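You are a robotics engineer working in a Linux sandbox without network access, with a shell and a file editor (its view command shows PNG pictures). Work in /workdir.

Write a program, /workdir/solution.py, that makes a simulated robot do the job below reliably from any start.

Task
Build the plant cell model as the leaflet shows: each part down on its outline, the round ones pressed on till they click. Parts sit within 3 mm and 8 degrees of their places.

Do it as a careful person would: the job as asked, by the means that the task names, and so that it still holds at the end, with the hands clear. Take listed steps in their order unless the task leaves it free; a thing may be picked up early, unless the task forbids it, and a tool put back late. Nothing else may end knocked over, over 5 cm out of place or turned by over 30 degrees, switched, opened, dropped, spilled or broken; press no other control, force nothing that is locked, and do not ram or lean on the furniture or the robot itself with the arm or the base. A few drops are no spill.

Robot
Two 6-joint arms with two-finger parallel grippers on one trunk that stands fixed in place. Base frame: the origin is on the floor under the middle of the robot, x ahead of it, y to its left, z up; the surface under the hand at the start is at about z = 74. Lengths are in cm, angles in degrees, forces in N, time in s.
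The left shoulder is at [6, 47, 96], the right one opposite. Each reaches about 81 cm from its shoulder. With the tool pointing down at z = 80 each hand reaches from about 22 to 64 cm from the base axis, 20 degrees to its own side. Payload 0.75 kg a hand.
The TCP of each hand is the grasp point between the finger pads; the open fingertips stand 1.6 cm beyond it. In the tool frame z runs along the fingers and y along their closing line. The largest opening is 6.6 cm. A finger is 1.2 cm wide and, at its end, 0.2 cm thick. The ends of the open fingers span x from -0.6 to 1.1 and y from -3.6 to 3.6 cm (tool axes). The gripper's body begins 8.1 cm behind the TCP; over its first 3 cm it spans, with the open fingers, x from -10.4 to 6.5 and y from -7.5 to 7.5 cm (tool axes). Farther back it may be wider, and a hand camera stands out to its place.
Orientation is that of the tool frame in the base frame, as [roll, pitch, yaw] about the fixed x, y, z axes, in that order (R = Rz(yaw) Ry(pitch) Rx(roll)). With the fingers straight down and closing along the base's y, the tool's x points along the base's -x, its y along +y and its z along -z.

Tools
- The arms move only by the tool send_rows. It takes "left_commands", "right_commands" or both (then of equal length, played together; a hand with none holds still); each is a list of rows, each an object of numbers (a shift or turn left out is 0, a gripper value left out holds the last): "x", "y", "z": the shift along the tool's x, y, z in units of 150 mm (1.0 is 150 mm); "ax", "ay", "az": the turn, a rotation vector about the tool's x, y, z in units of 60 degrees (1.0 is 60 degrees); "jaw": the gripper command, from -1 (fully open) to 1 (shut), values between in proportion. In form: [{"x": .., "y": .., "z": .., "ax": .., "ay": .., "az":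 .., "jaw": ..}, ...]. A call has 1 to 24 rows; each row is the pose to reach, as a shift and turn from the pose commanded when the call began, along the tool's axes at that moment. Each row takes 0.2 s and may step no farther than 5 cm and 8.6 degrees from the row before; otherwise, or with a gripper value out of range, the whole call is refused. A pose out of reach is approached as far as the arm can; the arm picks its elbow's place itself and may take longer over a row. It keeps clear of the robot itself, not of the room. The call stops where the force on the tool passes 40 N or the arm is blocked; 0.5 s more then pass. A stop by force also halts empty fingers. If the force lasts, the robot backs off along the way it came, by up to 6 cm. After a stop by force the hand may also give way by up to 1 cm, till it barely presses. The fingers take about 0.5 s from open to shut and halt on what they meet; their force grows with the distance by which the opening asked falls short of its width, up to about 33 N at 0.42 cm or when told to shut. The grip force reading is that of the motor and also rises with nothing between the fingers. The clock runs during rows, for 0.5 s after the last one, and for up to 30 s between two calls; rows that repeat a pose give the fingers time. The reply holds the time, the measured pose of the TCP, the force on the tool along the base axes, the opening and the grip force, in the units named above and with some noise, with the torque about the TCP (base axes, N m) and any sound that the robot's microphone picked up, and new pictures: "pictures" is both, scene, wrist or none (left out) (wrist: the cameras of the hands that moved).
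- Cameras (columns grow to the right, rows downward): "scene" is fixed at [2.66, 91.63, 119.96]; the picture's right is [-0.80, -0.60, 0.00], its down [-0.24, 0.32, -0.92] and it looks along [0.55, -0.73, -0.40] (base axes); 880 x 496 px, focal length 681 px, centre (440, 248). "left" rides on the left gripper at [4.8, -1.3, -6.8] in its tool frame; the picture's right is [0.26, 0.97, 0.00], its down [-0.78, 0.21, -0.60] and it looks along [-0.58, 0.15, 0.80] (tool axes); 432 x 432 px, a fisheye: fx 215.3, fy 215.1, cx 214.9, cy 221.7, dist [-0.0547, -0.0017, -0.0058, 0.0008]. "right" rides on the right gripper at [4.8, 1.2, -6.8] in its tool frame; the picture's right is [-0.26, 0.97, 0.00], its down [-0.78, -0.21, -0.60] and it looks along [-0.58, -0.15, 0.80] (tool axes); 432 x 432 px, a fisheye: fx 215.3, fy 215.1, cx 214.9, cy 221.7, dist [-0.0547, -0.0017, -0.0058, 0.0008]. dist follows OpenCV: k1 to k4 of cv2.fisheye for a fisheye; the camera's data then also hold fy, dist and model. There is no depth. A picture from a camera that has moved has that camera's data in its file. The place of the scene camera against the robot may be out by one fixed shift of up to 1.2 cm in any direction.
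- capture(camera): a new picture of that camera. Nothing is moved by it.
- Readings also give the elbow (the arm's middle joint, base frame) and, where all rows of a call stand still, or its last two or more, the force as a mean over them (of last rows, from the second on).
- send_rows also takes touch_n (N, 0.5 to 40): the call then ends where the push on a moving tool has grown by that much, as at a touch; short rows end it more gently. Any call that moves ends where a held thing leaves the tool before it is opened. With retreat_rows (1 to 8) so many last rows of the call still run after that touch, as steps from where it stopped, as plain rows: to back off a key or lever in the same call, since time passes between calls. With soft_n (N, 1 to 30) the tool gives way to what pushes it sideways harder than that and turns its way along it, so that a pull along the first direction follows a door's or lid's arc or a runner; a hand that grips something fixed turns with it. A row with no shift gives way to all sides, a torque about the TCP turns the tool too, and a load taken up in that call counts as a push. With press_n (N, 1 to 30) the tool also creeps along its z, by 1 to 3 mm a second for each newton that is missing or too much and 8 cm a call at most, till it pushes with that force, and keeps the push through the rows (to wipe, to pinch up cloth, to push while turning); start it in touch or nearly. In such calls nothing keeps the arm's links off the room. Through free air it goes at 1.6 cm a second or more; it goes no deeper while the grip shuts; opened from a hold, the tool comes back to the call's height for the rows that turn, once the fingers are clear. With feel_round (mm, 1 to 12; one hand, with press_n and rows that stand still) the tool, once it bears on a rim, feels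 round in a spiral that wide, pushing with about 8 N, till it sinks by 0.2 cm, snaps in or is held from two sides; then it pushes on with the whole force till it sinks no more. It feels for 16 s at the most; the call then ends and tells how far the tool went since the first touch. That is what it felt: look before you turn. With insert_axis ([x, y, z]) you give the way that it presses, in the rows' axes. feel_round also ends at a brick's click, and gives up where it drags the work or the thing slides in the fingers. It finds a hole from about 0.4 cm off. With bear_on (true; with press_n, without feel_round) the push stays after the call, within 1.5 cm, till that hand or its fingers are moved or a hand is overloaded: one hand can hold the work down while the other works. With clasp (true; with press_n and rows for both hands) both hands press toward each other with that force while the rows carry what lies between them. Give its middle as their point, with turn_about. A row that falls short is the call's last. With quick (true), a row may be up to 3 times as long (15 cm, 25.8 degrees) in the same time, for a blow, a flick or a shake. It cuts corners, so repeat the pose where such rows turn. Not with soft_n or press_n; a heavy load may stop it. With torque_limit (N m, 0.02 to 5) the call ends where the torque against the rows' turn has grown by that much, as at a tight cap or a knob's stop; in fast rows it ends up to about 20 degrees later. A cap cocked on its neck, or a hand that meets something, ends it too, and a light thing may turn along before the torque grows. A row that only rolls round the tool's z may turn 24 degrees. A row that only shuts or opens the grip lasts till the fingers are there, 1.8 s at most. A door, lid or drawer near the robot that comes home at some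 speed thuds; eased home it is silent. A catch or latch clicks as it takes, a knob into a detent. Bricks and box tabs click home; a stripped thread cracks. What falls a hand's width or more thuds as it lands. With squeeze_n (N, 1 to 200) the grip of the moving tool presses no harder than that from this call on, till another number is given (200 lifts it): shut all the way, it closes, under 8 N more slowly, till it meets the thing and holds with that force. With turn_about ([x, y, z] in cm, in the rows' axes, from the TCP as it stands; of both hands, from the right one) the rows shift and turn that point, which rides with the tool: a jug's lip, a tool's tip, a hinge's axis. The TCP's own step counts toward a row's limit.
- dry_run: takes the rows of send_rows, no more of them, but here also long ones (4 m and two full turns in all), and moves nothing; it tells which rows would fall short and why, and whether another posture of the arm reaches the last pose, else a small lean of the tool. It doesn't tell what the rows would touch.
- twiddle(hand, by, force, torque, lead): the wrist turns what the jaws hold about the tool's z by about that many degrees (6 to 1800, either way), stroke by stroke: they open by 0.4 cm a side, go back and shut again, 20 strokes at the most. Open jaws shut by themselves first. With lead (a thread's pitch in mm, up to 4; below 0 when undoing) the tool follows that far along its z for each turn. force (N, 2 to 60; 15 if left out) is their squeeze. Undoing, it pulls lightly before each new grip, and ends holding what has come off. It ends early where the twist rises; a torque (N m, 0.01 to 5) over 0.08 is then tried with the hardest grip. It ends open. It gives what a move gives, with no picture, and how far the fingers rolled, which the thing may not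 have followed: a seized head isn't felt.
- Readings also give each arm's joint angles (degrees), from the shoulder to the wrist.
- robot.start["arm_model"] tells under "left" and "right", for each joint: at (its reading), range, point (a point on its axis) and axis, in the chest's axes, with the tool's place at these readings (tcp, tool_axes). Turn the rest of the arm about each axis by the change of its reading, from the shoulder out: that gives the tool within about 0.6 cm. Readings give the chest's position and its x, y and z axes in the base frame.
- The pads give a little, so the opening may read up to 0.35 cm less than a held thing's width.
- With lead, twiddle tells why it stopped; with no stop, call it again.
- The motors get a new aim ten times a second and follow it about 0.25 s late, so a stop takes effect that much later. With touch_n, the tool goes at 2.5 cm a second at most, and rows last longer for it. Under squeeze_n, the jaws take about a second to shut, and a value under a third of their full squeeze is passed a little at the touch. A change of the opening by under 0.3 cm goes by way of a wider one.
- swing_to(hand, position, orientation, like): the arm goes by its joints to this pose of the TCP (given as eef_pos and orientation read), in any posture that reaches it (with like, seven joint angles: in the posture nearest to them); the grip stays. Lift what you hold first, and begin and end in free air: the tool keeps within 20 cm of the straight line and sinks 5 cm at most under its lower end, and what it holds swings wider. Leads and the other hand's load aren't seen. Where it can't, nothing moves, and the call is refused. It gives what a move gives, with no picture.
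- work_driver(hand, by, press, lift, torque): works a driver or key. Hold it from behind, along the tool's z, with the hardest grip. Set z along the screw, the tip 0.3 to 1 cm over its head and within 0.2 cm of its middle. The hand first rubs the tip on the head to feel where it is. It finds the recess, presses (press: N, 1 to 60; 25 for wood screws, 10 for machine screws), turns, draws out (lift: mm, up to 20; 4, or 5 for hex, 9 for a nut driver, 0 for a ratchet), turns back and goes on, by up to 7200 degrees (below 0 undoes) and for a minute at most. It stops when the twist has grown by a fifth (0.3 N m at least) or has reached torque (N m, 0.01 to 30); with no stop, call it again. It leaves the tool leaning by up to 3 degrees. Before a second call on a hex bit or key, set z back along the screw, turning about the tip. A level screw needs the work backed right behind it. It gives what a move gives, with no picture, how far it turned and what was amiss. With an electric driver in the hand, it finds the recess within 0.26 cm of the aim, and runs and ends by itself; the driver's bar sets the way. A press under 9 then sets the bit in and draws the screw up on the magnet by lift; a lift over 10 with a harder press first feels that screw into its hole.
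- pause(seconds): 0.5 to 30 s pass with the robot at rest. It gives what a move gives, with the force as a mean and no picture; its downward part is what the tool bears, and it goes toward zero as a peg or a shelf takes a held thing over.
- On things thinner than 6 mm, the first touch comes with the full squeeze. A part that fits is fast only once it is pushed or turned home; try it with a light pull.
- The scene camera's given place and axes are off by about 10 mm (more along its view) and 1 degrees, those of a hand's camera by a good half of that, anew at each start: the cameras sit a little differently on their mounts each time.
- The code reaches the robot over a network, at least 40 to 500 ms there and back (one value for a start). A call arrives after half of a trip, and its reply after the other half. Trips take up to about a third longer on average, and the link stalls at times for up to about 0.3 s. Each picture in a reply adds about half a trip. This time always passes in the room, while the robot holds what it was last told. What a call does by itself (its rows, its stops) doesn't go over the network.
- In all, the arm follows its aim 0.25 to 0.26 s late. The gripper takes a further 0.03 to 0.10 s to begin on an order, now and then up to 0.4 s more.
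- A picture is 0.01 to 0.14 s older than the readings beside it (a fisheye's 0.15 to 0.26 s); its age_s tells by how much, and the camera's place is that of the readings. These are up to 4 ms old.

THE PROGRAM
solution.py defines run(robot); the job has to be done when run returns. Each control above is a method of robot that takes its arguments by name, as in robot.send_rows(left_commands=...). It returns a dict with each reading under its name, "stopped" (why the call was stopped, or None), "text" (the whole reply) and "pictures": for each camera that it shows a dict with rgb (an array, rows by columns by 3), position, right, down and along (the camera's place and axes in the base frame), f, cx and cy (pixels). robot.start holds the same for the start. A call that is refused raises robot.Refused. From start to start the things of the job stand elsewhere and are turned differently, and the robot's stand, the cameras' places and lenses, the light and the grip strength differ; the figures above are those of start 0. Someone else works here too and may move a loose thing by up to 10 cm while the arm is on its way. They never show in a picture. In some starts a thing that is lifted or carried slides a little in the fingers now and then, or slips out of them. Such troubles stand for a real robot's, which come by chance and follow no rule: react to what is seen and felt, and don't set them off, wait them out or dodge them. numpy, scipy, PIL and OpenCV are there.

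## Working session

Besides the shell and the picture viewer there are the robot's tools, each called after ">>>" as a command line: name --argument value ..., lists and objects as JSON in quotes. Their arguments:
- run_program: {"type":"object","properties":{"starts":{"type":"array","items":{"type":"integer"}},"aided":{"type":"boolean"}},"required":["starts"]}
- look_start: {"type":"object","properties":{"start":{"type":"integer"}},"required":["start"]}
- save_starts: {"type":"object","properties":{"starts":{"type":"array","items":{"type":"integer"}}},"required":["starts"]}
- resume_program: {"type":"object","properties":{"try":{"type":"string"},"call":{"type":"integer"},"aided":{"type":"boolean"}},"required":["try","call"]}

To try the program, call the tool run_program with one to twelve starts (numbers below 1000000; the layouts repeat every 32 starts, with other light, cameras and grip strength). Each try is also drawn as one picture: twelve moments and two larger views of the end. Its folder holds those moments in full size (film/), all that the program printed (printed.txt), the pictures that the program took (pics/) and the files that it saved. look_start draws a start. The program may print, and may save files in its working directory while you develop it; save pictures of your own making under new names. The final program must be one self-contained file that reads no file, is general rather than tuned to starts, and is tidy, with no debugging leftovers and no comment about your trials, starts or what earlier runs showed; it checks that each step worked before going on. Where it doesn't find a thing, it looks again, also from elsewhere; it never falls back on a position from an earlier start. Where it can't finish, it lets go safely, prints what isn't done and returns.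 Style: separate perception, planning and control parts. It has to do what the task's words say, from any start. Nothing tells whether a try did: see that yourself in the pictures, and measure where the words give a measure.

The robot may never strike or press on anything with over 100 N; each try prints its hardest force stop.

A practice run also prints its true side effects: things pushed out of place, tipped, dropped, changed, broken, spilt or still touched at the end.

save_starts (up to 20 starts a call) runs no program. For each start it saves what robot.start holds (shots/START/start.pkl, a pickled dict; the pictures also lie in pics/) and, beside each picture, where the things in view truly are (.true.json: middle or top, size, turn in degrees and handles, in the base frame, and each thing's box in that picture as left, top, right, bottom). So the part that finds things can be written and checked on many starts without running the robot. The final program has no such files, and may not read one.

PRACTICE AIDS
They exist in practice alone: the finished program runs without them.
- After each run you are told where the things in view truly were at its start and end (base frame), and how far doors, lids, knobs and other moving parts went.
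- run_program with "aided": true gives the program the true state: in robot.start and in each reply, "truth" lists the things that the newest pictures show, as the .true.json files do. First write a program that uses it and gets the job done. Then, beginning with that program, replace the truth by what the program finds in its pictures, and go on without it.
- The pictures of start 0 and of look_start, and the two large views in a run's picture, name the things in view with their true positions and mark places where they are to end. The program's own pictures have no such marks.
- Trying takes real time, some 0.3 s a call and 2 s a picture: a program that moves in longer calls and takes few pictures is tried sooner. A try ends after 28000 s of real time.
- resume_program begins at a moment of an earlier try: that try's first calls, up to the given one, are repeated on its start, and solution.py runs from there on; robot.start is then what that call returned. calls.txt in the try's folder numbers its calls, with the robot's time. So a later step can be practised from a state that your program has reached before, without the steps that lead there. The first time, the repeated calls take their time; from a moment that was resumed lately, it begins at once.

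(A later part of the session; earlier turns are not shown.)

```bash
cd /workdir && cat src/00_head.py src/10_kit.py src/20_geom.py src/30_view.py src/32_base.py
```

```text
"""Builds the plant cell model. Lengths are in cm, angles in degrees, forces in N."""
import itertools
from dataclasses import dataclass, field

import cv2
import numpy as np
from scipy.ndimage import gaussian_filter1d
from scipy.optimize import least_squares, linear_sum_assignment
from scipy.spatial.transform import Rotation


# ======================================================================
# The kit, as the leaflet shows it
# ======================================================================

@dataclass(frozen=True)
class Kind:
    name: str
    length: float
    width: float
    height: float
    ink: tuple

    @property
    def round(self):
        return self.length == self.width

    @property
    def power(self):
        return 2.0 if self.round else 2.55


STARCH = Kind("starch grain", 2.2, 2.2, 2.0, (225, 222, 195))
VESICLE = Kind("vesicle", 1.6, 1.6, 1.8, (175, 55, 40))
YELLOW = Kind("yellow reticulum", 4.4, 1.9, 1.8, (220, 185, 55))
TEAL = Kind("teal reticulum", 5.7, 2.2, 1.9, (45, 120, 110))
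GOLGI = Kind("golgi body", 4.7, 2.7, 1.9, (210, 115, 130))
MITO = Kind("mitochondrion", 3.3, 1.7, 1.8, (215, 125, 45))
CHLORO = Kind("chloroplast", 4.0, 2.1, 1.8, (70, 135, 50))
NUCLEUS = Kind("nucleus", 5.0, 5.0, 2.3, (110, 65, 125))
NUCLEOLUS = Kind("nucleolus", 1.8, 1.8, 1.7, (30, 25, 35))
VACUOLE = Kind("vacuole", 9.6, 5.2, 2.6, (85, 140, 180))
KINDS = (STARCH, VESICLE, YELLOW, TEAL, GOLGI, MITO, CHLORO, NUCLEUS, NUCLEOLUS, VACUOLE)


@dataclass(frozen=True)
class Slot:
    """A part's place in the frame of the cell base's floor."""
    step: int
    kind: Kind
    x: float
    y: float
    yaw: float = 0.0
    z: float = 0.0

    @property
    def pose(self):
        return level_frame(self.x, self.y, self.z, self.yaw)


SLOTS = (
    Slot(2, STARCH, -3.6, 3.6), Slot(2, VESICLE, -3.4, -4.2), Slot(2, VESICLE, 11.0, -5.5),
    Slot(3, YELLOW, -6.6, -7.7), Slot(3, TEAL, -8.8, -3.6, -8),
    Slot(4, GOLGI, 0.8, -6.6, 10),
    Slot(5, MITO, -10.0, 7.2, 30), Slot(5, MITO, 1.8, 6.4, 20), Slot(5, MITO, 7.2, -6.8, -12),
    Slot(6, CHLORO, -4.2, 7.5, 8), Slot(6, CHLORO, 7.8, 6.6, -15), Slot(6, CHLORO, 11.3, 0.0, 90),
    Slot(7, NUCLEUS, -8.6, 1.8),
    Slot(8, NUCLEOLUS, -8.6, 1.8, z=NUCLEUS.height),
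    Slot(9, VACUOLE, 3.2, 0.0),
)

BASE_HALF = (15.0, 11.0)
BASE_CORNER = 3.05
RIM_WIDTH = 0.91
RIM_HEIGHT = 0.59
FLOOR_HEIGHT = 2.1
FLOOR_COLOUR = np.array([212.0, 210.0, 145.0])
TABLE_Z = 74.0


# ======================================================================
# Geometry
# ======================================================================

def turn(vector):
    """Rotation matrix of a rotation vector in degrees."""
    return cv2.Rodrigues(np.radians(np.asarray(vector, float)))[0]


def turn_of(matrix):
    """Rotation vector, in degrees, of a rotation matrix."""
    return Rotation.from_matrix(matrix[:3, :3]).as_rotvec(degrees=True)


def frame(place=(0, 0, 0), axes=None):
    pose = np.eye(4)
    pose[:3, 3] = place
    if axes is not None:
        pose[:3, :3] = axes
    return pose


def level_frame(x, y, z, yaw):
    return frame((x, y, z), turn((0, 0, yaw)))


def twist(step):
    """Pose of six numbers: a shift and a rotation vector."""
    return frame(step[:3], turn(step[3:]))


def twist_of(pose):
    return np.r_[pose[:3, 3], turn_of(pose)]


def inverse(pose):
    return frame(-pose[:3, 3] @ pose[:3, :3], pose[:3, :3].T)


def carry(pose, points):
    return np.asarray(points, float) @ pose[:3, :3].T + pose[:3, 3]


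def shifted(pose, shift):
    return frame(pose[:3, 3] + shift, pose[:3, :3])


def unit(vectors):
    return vectors / (np.linalg.norm(vectors, axis=-1, keepdims=True) + 1e-12)


def wrap(angle, period=360.0):
    return (angle + period / 2) % period - period / 2


def bearing(vector):
    return float(np.degrees(np.arctan2(vector[1], vector[0])))


def yaw_of(pose):
    return bearing(pose[:2, 0])


def lean_of(pose):
    return float(np.degrees(np.arccos(np.clip(pose[2, 2], -1, 1))))


def heading_vector(heading):
    return np.array([np.cos(np.radians(heading)), np.sin(np.radians(heading)), 0.0])


def tool_axes(heading, tilt=0.0):
    """Fingers down, camera looking toward heading; a tilt points the fingers that way too."""
    return turn((0, 0, heading)) @ turn((0, -tilt, 0)) @ np.diag([-1.0, 1.0, -1.0])


def oval(half_length, half_width, power, count):
    """Evenly spaced points and unit tangents of a superellipse, counter-clockwise."""
    angle = np.linspace(0, 2 * np.pi, 720, endpoint=False)
    c, s = np.cos(angle), np.sin(angle)
    radius = (abs(c) ** power + abs(s) ** power) ** (-1 / power)
    points = np.c_[half_length * radius * c, half_width * radius * s, 0 * c]
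    along = np.r_[0, np.cumsum(np.linalg.norm(np.diff(points, axis=0), axis=1))]
    index = np.searchsorted(along, np.linspace(0, along[-1], count, endpoint=False))
    return points[index], unit(points[(index + 1) % 720] - points[index - 1])


def octagon(half_length, half_width, corner):
    a, b, c = half_length, half_width, corner
    return np.array([[a, b - c], [a - c, b], [c - a, b], [-a, b - c],
                     [-a, c - b], [c - a, -b], [a - c, -b], [a, c - b]])


# ======================================================================
# Perception: pictures
# ======================================================================

class Lens:
    """A hand camera's fisheye, between camera axes and pixels."""

    def __init__(self, picture):
        self.focal = np.array([picture["f"], picture.get("fy", picture["f"])])
        self.centre = np.array([picture["cx"], picture["cy"]])
        self.dist = np.asarray(picture["dist"], float)
        self.height, self.width = picture["rgb"].shape[:2]
        columns, rows = np.meshgrid(np.arange(self.width), np.arange(self.height))
        self.all_rays = self.rays(np.stack([columns, rows], -1)).astype(np.float32)
        self.field = np.hypot(columns - self.width / 2, rows - self.height / 2) < self.width / 2 - 7

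    def _stretch(self, angle):
        square, k = angle * angle, self.dist
        return 1 + square * (k[0] + square * (k[1] + square * (k[2] + square * k[3])))

    def pixels(self, points):
        across = np.hypot(points[..., 0], points[..., 1]) + 1e-12
        angle = np.minimum(np.arctan2(across, points[..., 2]), 1.7)
        return points[..., :2] * (angle * self._stretch(angle) / across)[..., None] * self.focal + self.centre

    def rays(self, pixels):
        flat = (np.asarray(pixels, float) - self.centre) / self.focal
        radius = np.linalg.norm(flat, axis=-1) + 1e-12
        angle = radius
        for _ in range(8):
            angle = np.minimum(radius / self._stretch(angle), 1.7)
        return np.concatenate([flat * (np.sin(angle) / radius)[..., None], np.cos(angle)[..., None]], -1)


class View:
    """One picture with the best known pose of its camera."""

    def __init__(self, rgb, lens, pose, clear=None):
        self.rgb = rgb.astype(np.float32)
        self.log = np.log(self.rgb + 8)
        self.lens = lens
        self.pose = pose
        self.clear = lens.field if clear is None else clear & lens.field

    def pixels(self, points):
        return self.lens.pixels(carry(inverse(self.pose), points))

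    def on_plane(self, pixels, height):
        rays = self.lens.rays(pixels) @ self.pose[:3, :3].T
        return self.pose[:3, 3] + rays * ((height - self.pose[2, 3]) / np.minimum(rays[..., 2], -1e-3))[..., None]

    def is_clear(self, pixels):
        index = np.round(pixels).astype(int)
        return self.clear[np.clip(index[..., 1], 0, self.lens.height - 1),
                          np.clip(index[..., 0], 0, self.lens.width - 1)]

    def from_above(self, middle, half, height, scale):
        """The square round middle on a level plane (columns along x, rows along y), and where it is seen."""
        steps = np.arange(-round(half * scale), round(half * scale) + 1) / scale
        x, y = np.meshgrid(middle[0] + steps, middle[1] + steps)
        pixels = self.pixels(np.stack([x, y, np.full_like(x, height)], -1))
        return sample(self.rgb, pixels), self.is_clear(pixels)


def sample(image, pixels):
    pixels = pixels.astype(np.float32)
    return cv2.remap(image, pixels[..., 0], pixels[..., 1], cv2.INTER_LINEAR, borderMode=cv2.BORDER_REPLICATE)


def profiles(image, pixels, normals, offsets):
    """Picture values along each normal, averaged over three parallel lines."""
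    lines = pixels[:, None] + offsets[None, :, None] * normals[:, None]
    sideways = np.c_[-normals[:, 1], normals[:, 0]][:, None]
    return sum(sample(image, lines + k * sideways) for k in (-1, 0, 1)) / 3


def peak_near(response, index):
    """Sub-sample place of the maximum of each row next to index."""
    rows = np.arange(len(index))
    index = np.clip(index, 3, response.shape[1] - 4)
    index = index - 2 + np.argmax(np.stack([response[rows, index + k] for k in range(-2, 3)], 1), 1)
    before, here, after = (response[rows, index + k] for k in (-1, 0, 1))
    return index + np.clip(0.5 * (before - after) / np.minimum(before - 2 * here + after, -1e-9), -1, 1)


def edge_normals(lens, pose, points, tangents):
    """Pixels of a model's edge points and the edges' normals in the picture."""
    pixels = lens.pixels(carry(pose, points))
    along = unit(lens.pixels(carry(pose, points + 0.01 * tangents)) - pixels)
    return pixels, np.c_[-along[:, 1], along[:, 0]]


def edge_gradients(lens, pose, points, normals):
    """Pixels of model points, and how they move along their normals with a twist of the model."""
    seen = carry(pose, points)
    pixels = lens.pixels(seen)
    slope = np.stack([((lens.pixels(seen + 1e-3 * axis) - pixels) * normals).sum(1) * 1e3
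                      for axis in pose[:3, :3].T], 1)
    return pixels, np.c_[slope, np.radians(np.cross(points, slope))]


def fit_edges(lens, pose, points, normals, found, scale, guess, spread, weights=1.0):
    """Robustly fits a model's pose in the camera to found edge pixels, held to a guess within a spread."""
    prior = np.diag(1 / np.square(spread))
    information, misses = prior, np.zeros(0)
    for _ in range(4 if len(points) else 0):
        pixels, jacobian = edge_gradients(lens, pose, points, normals)
        misses = ((found - pixels) * normals).sum(1)
        trust = weights / (1 + np.square(misses / scale)) ** 2 / scale ** 2
        information = jacobian.T @ (jacobian * trust[:, None]) + prior
        pull = jacobian.T @ (trust * misses) + prior @ twist_of(inverse(pose) @ guess)
        pose = pose @ twist(np.linalg.solve(information, pull))
    return pose, misses, information


# ======================================================================
# Perception: the cell base
# ======================================================================

@dataclass
class BaseFit:
    pose: np.ndarray
    outline_hits: int
    outline_share: float
    rim_hits: int
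    rim_share: float
    information: np.ndarray

    @property
    def good(self):
        return self.rim_hits >= 25 and self.rim_share > 0.45 and self.rim_hits + self.outline_hits >= 60


class BaseTracker:
    """Finds the cell base's pose in a camera from its printed outlines and its rim."""

    OUTER, INNER_TOP, INNER_FOOT = range(3)

    def __init__(self):
        points, tangents, inks, owners = [], [], [], []
        for number, slot in enumerate(SLOTS):
            if slot.z == 0:
                kind = slot.kind
                ring, along = oval(kind.length / 2 + 0.018, kind.width / 2 + 0.02, kind.power,
                                   int(6 * (kind.length + kind.width)))
                points.append(carry(slot.pose, ring))
                tangents.append(along @ slot.pose[:3, :3].T)
                inks += [self._ink_filter(kind.ink)] * len(ring)
                owners += [number] * len(ring)
        self.outline, self.outline_tangents = np.vstack(points), np.vstack(tangents)
        self.inks, self.owners = np.array(inks, np.float32), np.array(owners)
        self.outer = octagon(*BASE_HALF, BASE_CORNER)
        self.inner = octagon(BASE_HALF[0] - RIM_WIDTH, BASE_HALF[1] - RIM_WIDTH, BASE_CORNER - 0.586 * RIM_WIDTH)
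        rim = []
        for edge, (corners, z) in enumerate([(self.outer, RIM_HEIGHT), (self.inner, RIM_HEIGHT), (self.inner, 0)]):
            for a, b in zip(corners, np.roll(corners, -1, 0)):
                count = int(np.linalg.norm(b - a) * 1.5)
                rim += [[*(a + (b - a) * k / (count + 1)), z, *unit(b - a), 0, edge] for k in range(1, count + 1)]
        rim = np.array(rim)
        self.rim, self.rim_tangents, self.rim_edges = rim[:, :3], rim[:, 3:6], rim[:, 6]
        self.rim_outward = np.cross(self.rim_tangents, (0, 0, 1))

    @staticmethod
    def _ink_filter(ink):
        contrast = np.log(np.array(ink) + 8) - np.log(FLOOR_COLOUR + 8)
        weights = contrast - 0.84 * contrast.mean()
        return weights / (weights @ contrast)

    def _outline_edges(self, view, pose, reach, covered):
        eye = inverse(pose)[:3, 3]
        sharp = eye[2] / np.square(self.outline - eye).sum(1) * view.lens.focal[0] > 4.5
        pixels, normals = edge_normals(view.lens, pose, self.outline, self.outline_tangents)
        use = sharp & ~np.isin(self.owners, covered) & view.is_clear(pixels)
        if not use.any():
            return self.outline[use], normals[use], pixels[use], 0
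        pixels, normals, side = pixels[use], normals[use], 9
        offsets = np.arange(-reach - 5, reach + 5.1, 0.5)
        values = profiles(view.log, pixels, normals, offsets)
        ink = gaussian_filter1d(np.einsum("nsc,nc->ns", values, self.inks[use]), 1.5, axis=1)
        rise, fall = (ink[:, side:-side] - other for other in (ink[:, :-2 * side], ink[:, 2 * side:]))
        index, rows = np.minimum(rise, fall).argmax(1), np.arange(len(pixels))
        flanks = np.minimum(values[rows, index], values[rows, index + 2 * side])
        seen = (np.minimum(rise, fall)[rows, index] > 0.2) & (flanks[:, 1] > np.log(60))
        found = pixels + (offsets[side] + 0.5 * peak_near(rise + fall, index))[:, None] * normals
        return self.outline[use][seen], normals[seen], found[seen], len(pixels)

    def _rim_edges(self, view, pose, reach):
        eye = inverse(pose)[:3, 3]
        within = ((eye - self.rim) * self.rim_outward).sum(1) < 0
        pixels, normals = edge_normals(view.lens, pose, self.rim, self.rim_tangents)
        outward = view.lens.pixels(carry(pose, self.rim + 0.01 * self.rim_outward)) - pixels
        normals *= np.sign((outward * normals).sum(1))[:, None]
        use = np.where(self.rim_edges == self.INNER_TOP, ~within, within) & view.is_clear(pixels)
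        if not use.any():
            return self.rim[use], normals[use], pixels[use], 0
        pixels, normals, side = pixels[use], normals[use], 7
        outer = (self.rim_edges[use] == self.OUTER)[:, None]
        offsets = np.arange(-reach - 5, reach + 5.1, 0.5)
        values = profiles(view.rgb, pixels, normals, offsets)
        step = gaussian_filter1d(np.where(outer, values[..., 0] - 0.8 * values[..., 1], -values[..., 0]), 2, 1, 1)
        before, after = np.roll(values, side, 1), np.roll(values, -side, 1)
        green, other = np.where(outer[..., None], before, after), np.where(outer[..., None], after, before)
        warmth = other[..., 0] / (other[..., 1] + 1)
        fits = ((green[..., 1] > 1.05 * green[..., 0]) & (green[..., 1] > 1.25 * green[..., 2]) & (other[..., 0] > 60)
                & np.where(outer, warmth > 1.12, (abs(warmth - 1) < 0.13) & (other[..., 0] > 1.5 * green[..., 0])))
        index = (step * fits)[:, side:-side].argmax(1) + side
        seen = (step * fits)[np.arange(len(index)), index] > 1.5
        found = pixels + (offsets[0] + 0.5 * peak_near(step, index))[:, None] * normals
        return self.rim[use][seen], normals[seen], found[seen], len(pixels)

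    def fit(self, view, guess, covered=(), rough=False):
        """Refines a guess of the base's pose in the camera; covered lists the slots that hold their parts."""
        pose = guess
        for reach in (30, 20, 12, 7, 4, 3) if rough else (10, 6, 4, 3):
            rim = self._rim_edges(view, pose, reach)
            lines = self._outline_edges(view, pose, min(reach, 7), list(covered))
            weights = np.r_[np.full(len(rim[0]), 0.5), np.full(len(lines[0]), float(reach <= 7))]
            points, normals, found = (np.vstack(pair) for pair in zip(rim[:3], lines[:3]))
            pose, misses, information = fit_edges(view.lens, pose, points, normals, found, reach / 3.5, guess,
                                                  (2, 2, 1, 4, 4, 8), weights)
        rim_hits, line_hits = (int((abs(part) < 1.0).sum()) for part in np.split(misses, [len(rim[0])]))
        return BaseFit(pose, line_hits, line_hits / max(lines[3], 1), rim_hits, rim_hits / max(rim[3], 1), information)

    def search(self, view, middle, floor_z):
        """Rough level poses of the base within 32 cm of middle, from its pale floor in a green rim."""
        scale, half = 2.0, 52.0
        top, seen = view.from_above(middle, half, floor_z, scale)
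        red, green, blue = np.moveaxis(top + 1, -1, 0)
        pale = seen & (abs(red / green - 1) < 0.12) & (blue / green > 0.5) & (blue / green < 0.8) & (green > 90)
        rim = seen & (green > 1.2 * red) & (green > 1.3 * blue)
        other = seen & ~pale & ~rim
        best = (-np.inf,)
        for yaw in range(0, 180, 5):
            masks = []
            for corners in (self.inner, self.outer * 1.03, self.outer * 1.15):
                masks.append(np.zeros((85, 85), np.float32))
                polygon = corners @ turn((0, 0, yaw))[:2, :2].T * scale + 42
                cv2.fillConvexPoly(masks[-1], np.round(polygon * 16).astype(np.int32), 1.0, shift=4)
            floor, wall, outside = masks[0], masks[1] - masks[0], masks[2] - masks[1]
            score = sum(cv2.matchTemplate(mask.astype(np.float32), gain, cv2.TM_CCORR) for mask, gain in
                        ((pale, floor - wall - 2 * outside), (rim, 3 * wall), (other, -0.5 * floor - wall)))
            _, value, _, place = cv2.minMaxLoc(score)
            best = max(best, (value, yaw, place))
        x, y = np.asarray(middle[:2]) + (np.array(best[2]) + 42) / scale - half
        return [level_frame(x, y, floor_z, best[1] + flip) for flip in (0, 180)]
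```

```bash
cd /workdir && cat src/50_kin.py src/70_arm.py
```

```text
# ======================================================================
# The arms' geometry and its calibration
# ======================================================================

class Kinematics:
    """One arm's geometry as its motors read it."""

    def __init__(self, model, chest):
        upright, points, axes, limits = np.eye(4), [], [], []
        for angle, point, axis, span in zip(model["at"], model["point"], model["axis"], model["range"]):
            if any(axis):
                points.append(carry(upright, point) + chest)
                axes.append(np.round(upright[:3, :3] @ axis))
                limits.append(span)
                upright = upright @ self._about(np.array(point), -angle * unit(np.array(axis)))
        self.points, self.axes, self.limits = np.array(points), np.array(axes), np.array(limits)
        self.tip = carry(upright, model["tcp"]) + chest
        self.shoulder = self.points[1]
        upper = self.points[2] - self.shoulder
        self.upper_arm, self.crank = np.hypot(upper[0], upper[2]), bearing((upper[2], upper[0]))
        self.forearm = self.points[4, 2] - self.points[2, 2]
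        self.hand = self.tip[2] - self.points[4, 2]

    @staticmethod
    def _about(point, vector):
        axes = turn(vector)
        return frame(point - axes @ point, axes)

    def chain(self, joints):
        """The tool's pose, and a point and the axis of each joint."""
        pose, points, axes = np.eye(4), [], []
        for angle, point, axis in zip(joints, self.points, self.axes):
            points.append(carry(pose, point))
            axes.append(pose[:3, :3] @ axis)
            pose = pose @ self._about(point, angle * axis)
        return pose @ frame(self.tip), np.array(points), np.array(axes)

    def forward(self, joints):
        return self.chain(joints)[0]

    def wrist_distance(self, pose):
        return float(np.linalg.norm(pose[:3, 3] - self.hand * pose[:3, 2] - self.shoulder))

    def inverse(self, pose):
        """Joint angles of a pose, elbow up; the arm is stretched toward a pose out of reach."""
        wrist = pose[:3, 3] - self.hand * pose[:3, 2] - self.shoulder
        a, b = self.upper_arm, self.forearm
        bend = np.arccos(np.clip((wrist @ wrist - a * a - b * b) / (2 * a * b), -1, 1))
        waist = bearing(wrist)
        lift = bearing((wrist[2], np.hypot(*wrist[:2]))) - bearing((a + b * np.cos(bend), b * np.sin(bend)))
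        rest = (turn((0, 0, waist)) @ turn((0, lift + np.degrees(bend), 0))).T @ pose[:3, :3]
        hand = Rotation.from_matrix(rest).as_euler("ZYZ", degrees=True)
        return np.r_[waist, lift - self.crank, np.degrees(bend) + self.crank, hand] * self.axes.sum(1)

    def jacobian(self, joints):
        """Shift (cm) and turn (degrees) of the tool per degree of each joint."""
        pose, points, axes = self.chain(joints)
        return np.c_[np.radians(np.cross(axes, pose[:3, 3] - points)), axes].T

    def leverage(self, joints):
        """The lever of the hand's weight about each joint, about 1 when stretched out."""
        pose, points, axes = self.chain(joints)
        middle = pose[:3, 3] - self.hand / 2 * pose[:3, 2]
        return (np.cross(middle - points, (0, 0, -1)) * axes).sum(1) / (1, 50, 30, 10, 10, 10)


class Calibration:
    """Where a hand and its camera truly are for given readings, learnt from sights of the level cell base."""

    SPREAD = np.r_[0.7, 1.0, 1.0, 3.0, 2.0, 3.0,
                   1e-3, 0.4, 0.4, 0.5, 0.5, 1e-3,
                   0.5, 0.5, 0.9, 0.6, 0.6, 0.6]

    def __init__(self, kinematics, mount):
        self.kinematics, self.given_mount = kinematics, mount
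        self.values = np.zeros(18)
        self.sights = []
        self.fingers = None

    @property
    def mount(self):
        return self.given_mount @ twist(self.values[12:])

    def bias(self, joints):
        return self.values[:6] + self.values[6:12] * self.kinematics.leverage(joints)

    def tool(self, joints):
        return self.kinematics.forward(joints + self.bias(joints))

    def joints(self, tool):
        true = self.kinematics.inverse(tool)
        return true - self.bias(true)

    def add_sight(self, joints, base_in_camera, series=None):
        """Sights of one series show the base at one place; any other tells only height and lean."""
        self.sights.append((joints, self.kinematics.leverage(joints), base_in_camera, series))

    def _misses(self, values):
        mount, misses, firsts = self.given_mount @ twist(values[12:]), [], {}
        for joints, leverage, base_in_camera, series in self.sights:
            base = self.kinematics.forward(joints + values[:6] + values[6:12] * leverage) @ mount @ base_in_camera
            misses += [(base[2, 3] - TABLE_Z - FLOOR_HEIGHT) / 0.12, *(np.degrees(base[:2, 2]) / 0.25)]
            if series is not None:
                firsts.setdefault(series, []).append(base)
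        for bases in firsts.values():
            places = np.array([[*base[:2, 3], yaw_of(inverse(bases[0]) @ base)] for base in bases])
            misses += list(((places - places.mean(0)) / (0.15, 0.15, 0.35)).ravel())
        if self.fingers is not None:
            seen, weights = self.fingers
            misses += list(weights @ twist_of(mount @ seen))
        return np.array(misses)

    def solve(self):
        for _ in range(3):
            misses = self._misses(self.values)
            jacobian = np.stack([(self._misses(self.values + 1e-4 * step) - misses) * 1e4 for step in np.eye(18)], 1)
            trust = 1 / np.sqrt(1 + np.square(misses / 2))
            normal = jacobian.T @ (jacobian * trust[:, None]) + np.diag(self.SPREAD ** -2)
            self.values -= np.linalg.solve(normal, jacobian.T @ (trust * misses) + self.values / self.SPREAD ** 2)


# ======================================================================
# Control: one arm
# ======================================================================

class Arm:
    """Moves one hand between true poses, allowing for the sag and friction of its joints."""

    SAG = np.array([0.0, 1.45, 0.28, 0.9, 0.9, 0.0])
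    FRICTION = np.array([0.18, 0.33, 0.55, 0.25, 0.30, 0.20])
    LOADED_FRICTION = np.array([0.0, 0.9, 0.0, 0.0, 0.0, 0.0])
    WIDEST = 6.6
    ROWS_PER_CALL = 24

    def __init__(self, robot, side):
        start, picture = robot.start, robot.start["pictures"][side]
        self.robot, self.side = robot, side
        self.kinematics = Kinematics(start["arm_model"][side], np.array(start["chest position"]))
        self.lens = Lens(picture)
        self.gains = np.ones(3)
        self._note(start)
        left, _, right = np.linalg.svd(np.array([picture["right"], picture["down"], picture["along"]]).T)
        self.calibration = Calibration(self.kinematics, inverse(self.read_pose) @ frame(picture["position"], left @ right))
        self.aim, self.aim_known = self.read_pose, False

    def _note(self, reply):
        axes = Rotation.from_euler("xyz", reply[self.side + "_orientation"], degrees=True).as_matrix()
        self.read_pose = frame(reply[self.side + "_eef_pos"], axes)
        self.joints = self.kinematics.inverse(self.read_pose)
        if self.joints[2] < 35:
            self.joints = np.delete(reply[self.side + "_joint angles"], 2)
        self.gap = reply[self.side + "_finger_gap"]
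        self.force = np.array(reply[self.side + "_wrist_force"])
        self.reply = reply

    @property
    def tool(self):
        return self.calibration.tool(self.joints)

    def look(self):
        picture = self.robot.capture(camera=self.side)["pictures"][self.side]
        return View(picture["rgb"] * self.gains, self.lens, self.tool @ self.calibration.mount)

    def _sag(self, joints):
        leverage = self.kinematics.leverage(joints)
        return self.SAG * leverage, self.FRICTION + self.LOADED_FRICTION * abs(leverage)

    def _play(self, commands, gap=None, **options):
        """Sends commanded joint angles as rows; False if the robot stopped on the way."""
        poses = []
        for pose in map(self.kinematics.forward, commands):
            last = poses[-1] if poses else self.aim
            step = twist_of(inverse(last) @ pose)
            count = int(max(np.linalg.norm(step[:3]) / 4.9, np.linalg.norm(step[3:]) / 8.5)) + 1
            poses += [last @ twist(step * k / count) for k in range(1, count + 1)]
        for first in range(0, len(poses), self.ROWS_PER_CALL):
            batch, rows = poses[first:first + self.ROWS_PER_CALL], []
            for pose in batch:
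                step = twist_of(inverse(self.aim) @ pose) / (15, 15, 15, 60, 60, 60)
                rows.append(dict(zip(("x", "y", "z", "ax", "ay", "az"), map(float, step))))
                if gap is not None:
                    rows[-1]["jaw"] = float(np.clip(1 - 2 * gap / self.WIDEST, -1, 1))
            self._note(self.robot.send_rows(**{self.side + "_commands": rows}, **options))
            self.aim = batch[-1]
            if self.reply["stopped"]:
                self.aim, self.aim_known = self.kinematics.forward(self.joints - self._sag(self.joints)[0]), False
                return False
        return True

    def follow(self, path, gap=None, settle=2, **options):
        """Goes through joint angles, each joint led by its friction, and eases the lead off at the end."""
        commands, last = [], self.joints
        for joints in path:
            sag, friction = self._sag(joints)
            commands.append(joints - sag + friction * np.clip((joints - last) / 0.04, -1, 1))
            last = joints
        return self._play(commands + commands[-1:] * settle + [last - sag], gap, **options)

    def line(self, start, end, step):
        shift, swing = end[:3, 3] - start[:3, 3], turn_of(end[:3, :3] @ start[:3, :3].T)
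        count = int(max(np.linalg.norm(shift) / step, np.linalg.norm(swing) / 7.5)) + 1
        return [self.calibration.joints(frame(start[:3, 3] + shift * k / count, turn(swing * k / count) @ start[:3, :3]))
                for k in range(1, count + 1)]

    def move(self, pose, step=2.0, gap=None, **options):
        return self.follow(self.line(self.tool, pose, step), gap, **options)

    def swing(self, pose):
        """Goes by the joints through free air; afterwards the commanded pose is known again."""
        joints = self.calibration.joints(pose)
        command = joints - self._sag(joints)[0]
        aim = self.kinematics.forward(command)
        self._note(self.robot.swing_to(
            hand=self.side, position=aim[:3, 3].tolist(), like=np.insert(command, 2, 0).tolist(),
            orientation=Rotation.from_matrix(aim[:3, :3]).as_euler("xyz", degrees=True).tolist()))
        self.aim, self.aim_known = aim, not self.reply["stopped"]
        return self.aim_known

    def grip(self, gap, **options):
        return self._play([self.kinematics.inverse(self.aim)], gap, **options)
```

```bash
cd /workdir && cat dev/load.py dev/show.py dev/devlib.py dev/e3.py dev/mont.py
```

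```text
import glob,pickle,time,json,os,sys
for _f in sorted(glob.glob('/workdir/src/*.py')): exec(compile(open(_f).read(),_f,'exec'))
np.set_printoptions(precision=2,suppress=True,linewidth=200)
def cam_pose(p):
    u,_,vt=np.linalg.svd(np.array([p['right'],p['down'],p['along']],float).T); return frame(p['position'],u@vt)
_L={}
def mkview(p):
    k=(p['f'],p['cx'],p['cy'])
    if k not in _L: _L[k]=Lens(p)
    return View(p['rgb'],_L[k],cam_pose(p))
def save(n,im): cv2.imwrite('/workdir/v/'+n+'.png',np.ascontiguousarray(np.clip(im,0,255).astype(np.uint8)[...,::-1]))
def grid(ims,cols):
    ims=list(ims)
    while len(ims)%cols: ims.append(np.zeros_like(ims[0]))
    return np.vstack([np.hstack(ims[i:i+cols]) for i in range(0,len(ims),cols)])
def big(rgb,s=2): return cv2.resize(np.clip(rgb,0,255).astype(np.uint8),None,fx=s,fy=s,interpolation=cv2.INTER_CUBIC)
def dots(im,uv,s=2,col=(0,0,255),r=1):
    for u in np.reshape(uv,(-1,2)):
        if np.isfinite(u).all() and abs(u).max()<2000: cv2.circle(im,tuple(np.int32(((u+.5)*s-.5)*16)),int(r*16),col,-1,cv2.LINE_AA,4)
from load import *
def getlog(run):
    L=pickle.load(open(f'/workdir/runs/{run}/log.pkl','rb')); E=pickle.load(open(f'/workdir/runs/{run}/extra.pkl','rb'))
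    for e in E: e['pic']=L[e['i']][2]['pictures'][e['h']]; e['truth']=L[e['i']][2].get('truth')
    return L,E
def crop(e,s=3,box=(130,110,310,290),g=.8):
    im=big((e['pic']['rgb'][box[1]:box[3],box[0]:box[2]]/255.)**g*255,s); cv2.putText(im,f"{e['i']} {e['tag']} {e.get('kind','')}",(2,12),0,.45,(0,0,255),1); return im
# ---- development only ----
import pickle, time, sys
np.set_printoptions(precision=2,suppress=True,linewidth=220)
class Rec:
    def __init__(s,robot): s._r=robot; s.start=robot.start; s.Refused=robot.Refused; s.log=[('start',None,robot.start)]; s.tag=None; s.f=open('log.txt','w',buffering=1); s.truth=robot.start.get('truth'); s.t0=time.time(); s.extra=[]
    def __getattr__(s,n):
        f=getattr(s._r,n)
        def g(**k):
            r=f(**k); s.log.append((s.tag,(n,k),r))
            if r.get('truth'): s.truth=r['truth']
            snd=[l for l in r['text'].split('\n') if not l.startswith(('clock','left','right','chest','taken')) and l.strip()]
            if r.get('stopped') or snd: s.p('   !',len(s.log)-1,n,r.get('stopped'),[x[:200] for x in snd])
            return r
        return g
    def p(s,*a): print(*a,file=s.f)
    def save(s): pickle.dump(s.log,open('log.pkl','wb')); pickle.dump(s.extra,open('extra.pkl','wb')); s.p('real time',round(time.time()-s.t0))
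    def things(s,name): return [t for t in s.truth if name in t['name']]
def radial(arm,p): return bearing(np.asarray(p)[:2]-arm.kinematics.shoulder[:2])
def calibrate(R,arm,tr,TB):
    sg=1 if arm.side=='left' else -1; c=TB[:3,3]*[1,1,0]
    for dx,dy,z,hd,tilt in [(-5,8,90,0,0),(0,-2,85,0,30),(-7,4,84,100,0),(-2,2,86,-140,-20),(0,8,84,-70,0)]:
        p=c+[dx,dy*sg,z]; T=frame(p,tool_axes(radial(arm,p)+hd*sg,tilt)); arm.swing(T); arm.move(T); R.tag='cal'; v=arm.look(); f=tr.fit(v,inverse(v.pose)@TB,rough=True)
        arm.calibration.add_sight(arm.joints,f.pose,0); arm.calibration.solve(); R.p('cal',f.outline_hits,f.rim_hits,twist_of(inverse(T)@arm.tool),arm.calibration.values)
    return v.pose,arm.tool@arm.calibration.mount@f.pose
def run(robot):
    R=Rec(robot); tr=BaseTracker(); A={h:Arm(R,h) for h in('left','right')}
    truth=list(R.truth); B=R.things('cell base')[0]; TB=level_frame(*B['centre'][:2],76.1,B['yaw'])
    def park(h): A[h].swing(frame((28,35*(1 if h=='left' else -1),100),tool_axes(0)))
    def go(a,T,gap=None):
        if a.tool[2,3]<83: a.move(frame([*a.tool[:2,3],84],a.tool[:3,:3]))
        a.swing(frame([*T[:2,3],max(84,T[2,3])],T[:3,:3])); a.move(T,gap=gap)
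    def shot(a,tag,**k):
        R.tag=tag; v=a.look(); R.extra.append(dict(tag=tag,i=len(R.log)-1,h=a.side,tool=a.tool,cam=v.pose,mount=a.calibration.mount,gap=a.gap,**k)); R.tag=None; return v
    try:
        off={}
        for h in('right','left'):
            a=A[h]; park('left' if h=='right' else 'right')
            _,Bs=calibrate(R,a,tr,TB); off[h]=Bs@inverse(TB); R.p('base seen',twist_of(off[h]))
            for g in(0.05,1.6,3.3,6.6): a.grip(g); shot(a,'jaw')
        for h,name,kind,si,show in [('left','teal',TEAL,4,1),('left','nucleus',NUCLEUS,12,1),('left','nucleolus',NUCLEOLUS,13,1),('left','yellow',YELLOW,3,0),('left','mito',MITO,6,0),('left','chloro',CHLORO,9,0),('right','vesicle',VESICLE,2,0),('right','golgi',GOLGI,5,0),('right','vacuole',VACUOLE,14,0)]:
            a=A[h]; o=A['left' if h=='right' else 'right']
            if name=='vesicle': park('left')
            t=min([t for t in truth if name in t['name']],key=lambda t:np.linalg.norm(np.array(t['centre'])-a.kinematics.shoulder))
            P=off[h]@level_frame(*t['centre'][:2],t['foot_top_z'][0],t['yaw']); rad=radial(a,P[:3,3])
            hd=rad if kind.round else rad+wrap(yaw_of(P)-rad,180)
            G=frame(P[:3,3]+[0,0,1.6+.35],tool_axes(hd)); R.p('==',name,t['centre'],t['yaw'])
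            go(a,shifted(G,(0,0,4)),gap=min(6.6,kind.width+2.2)); shot(a,'above',kind=kind.name,P=P)
            a.move(G,step=1); R.p('at',twist_of(inverse(G)@a.tool)); a.move(G); R.p('at',twist_of(inverse(G)@a.tool)); shot(a,'around',kind=kind.name,P=P)
            held=inverse(a.tool)@P
            a.grip(0); R.p('gap',a.gap,a.reply[h+'_finger_force']); shot(a,'gripped',kind=kind.name,P=P)
            held[1,3]=0
            if show:
                a.move(shifted(a.tool,(0,0,10))); a.swing(frame((36,6,93),tool_axes(-75,75))); o.swing(frame((38,-3,90),tool_axes(100,48))); shot(o,'under'); park(o.side)
                a.swing(frame((38,15,92),tool_axes(-45)))
            S=off[h]@TB@SLOTS[si].pose; rad=radial(a,S[:3,3]); hd2=rad if kind.round else rad+wrap(yaw_of(S)-rad,180)
            held=frame(held[:3,3]); T=frame(S[:3,3],tool_axes(hd2))@inverse(held)
            go(a,shifted(T,(0,0,1.2)))
            for it in range(3):
                v=shot(a,'hover',kind=kind.name,held=held,slot=si); f=tr.fit(v,inverse(v.pose)@off[h]@TB); S=v.pose@f.pose@SLOTS[si].pose
                T=frame(S[:3,3],tool_axes(hd2))@inverse(held); R.p('hover err',a.tool[:3,3]-T[:3,3],f.outline_hits,f.rim_hits)
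                if it<2 and np.linalg.norm(a.tool[:2,3]-T[:2,3])>.05: a.move(shifted(T,(0,0,1.2))); R.p('   moved',a.tool[:3,3]-T[:3,3])
                else: break
            a.move(shifted(T,(0,0,-.2)),step=.3); R.p('down',a.tool[:3,3]-T[:3,3],a.force); shot(a,'down',kind=kind.name,held=held,slot=si)
            q=a.joints.copy(); sag,fr=a._sag(q); J=a.kinematics.jacobian(q)
            for F in(5,10,20):
                tau=-F*J[2]/np.radians(1)/100; c=q-sag+fr*[0,1,0,0,0,0]+tau/np.array([.75,4.6,4,.17,.65,.18])
                a._play([c]*3); R.p('press',F,a.tool[:3,3]-T[:3,3],a.force,a.joints-q)
                if not kind.round: break
            shot(a,'pressed',kind=kind.name,held=held,slot=si)
            a._play([a.joints-sag]*2); a.grip(min(6.6,kind.width+.8)); a.move(shifted(a.tool,(0,0,5))); shot(a,'after',kind=kind.name,slot=si)
            tt=min(R.things(name),key=lambda t:np.linalg.norm(np.array(t['centre'])-S[:3,3])); B=R.things('cell base')[0]
            R.p('truth',carry(inverse(level_frame(*B['centre'][:2],74,B['yaw'])@SLOTS[si].pose),tt['centre']),tt['yaw'],tt['tilt'],tt['foot_top_z'],B['centre'],B['yaw'])
    finally:
        R.save()
import sys,cv2,numpy as np
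out=sys.argv[1]; cols=int(sys.argv[2]); sc=float(sys.argv[3]); fs=sys.argv[4:]
ims=[]
for f in fs:
    im=cv2.imread(f); im=cv2.resize(im,None,fx=sc,fy=sc,interpolation=cv2.INTER_CUBIC if sc>1 else cv2.INTER_AREA)
    cv2.putText(im,f.split('/')[-1][:-4],(2,12),0,0.45,(255,255,255),1); ims.append(im)
H=max(i.shape[0] for i in ims);W=max(i.shape[1] for i in ims)
ims=[cv2.copyMakeBorder(i,0,H-i.shape[0],0,W-i.shape[1],0) for i in ims]
while len(ims)%cols: ims.append(np.zeros_like(ims[0]))
cv2.imwrite(out,np.vstack([np.hstack(ims[i:i+cols]) for i in range(0,len(ims),cols)]))
```

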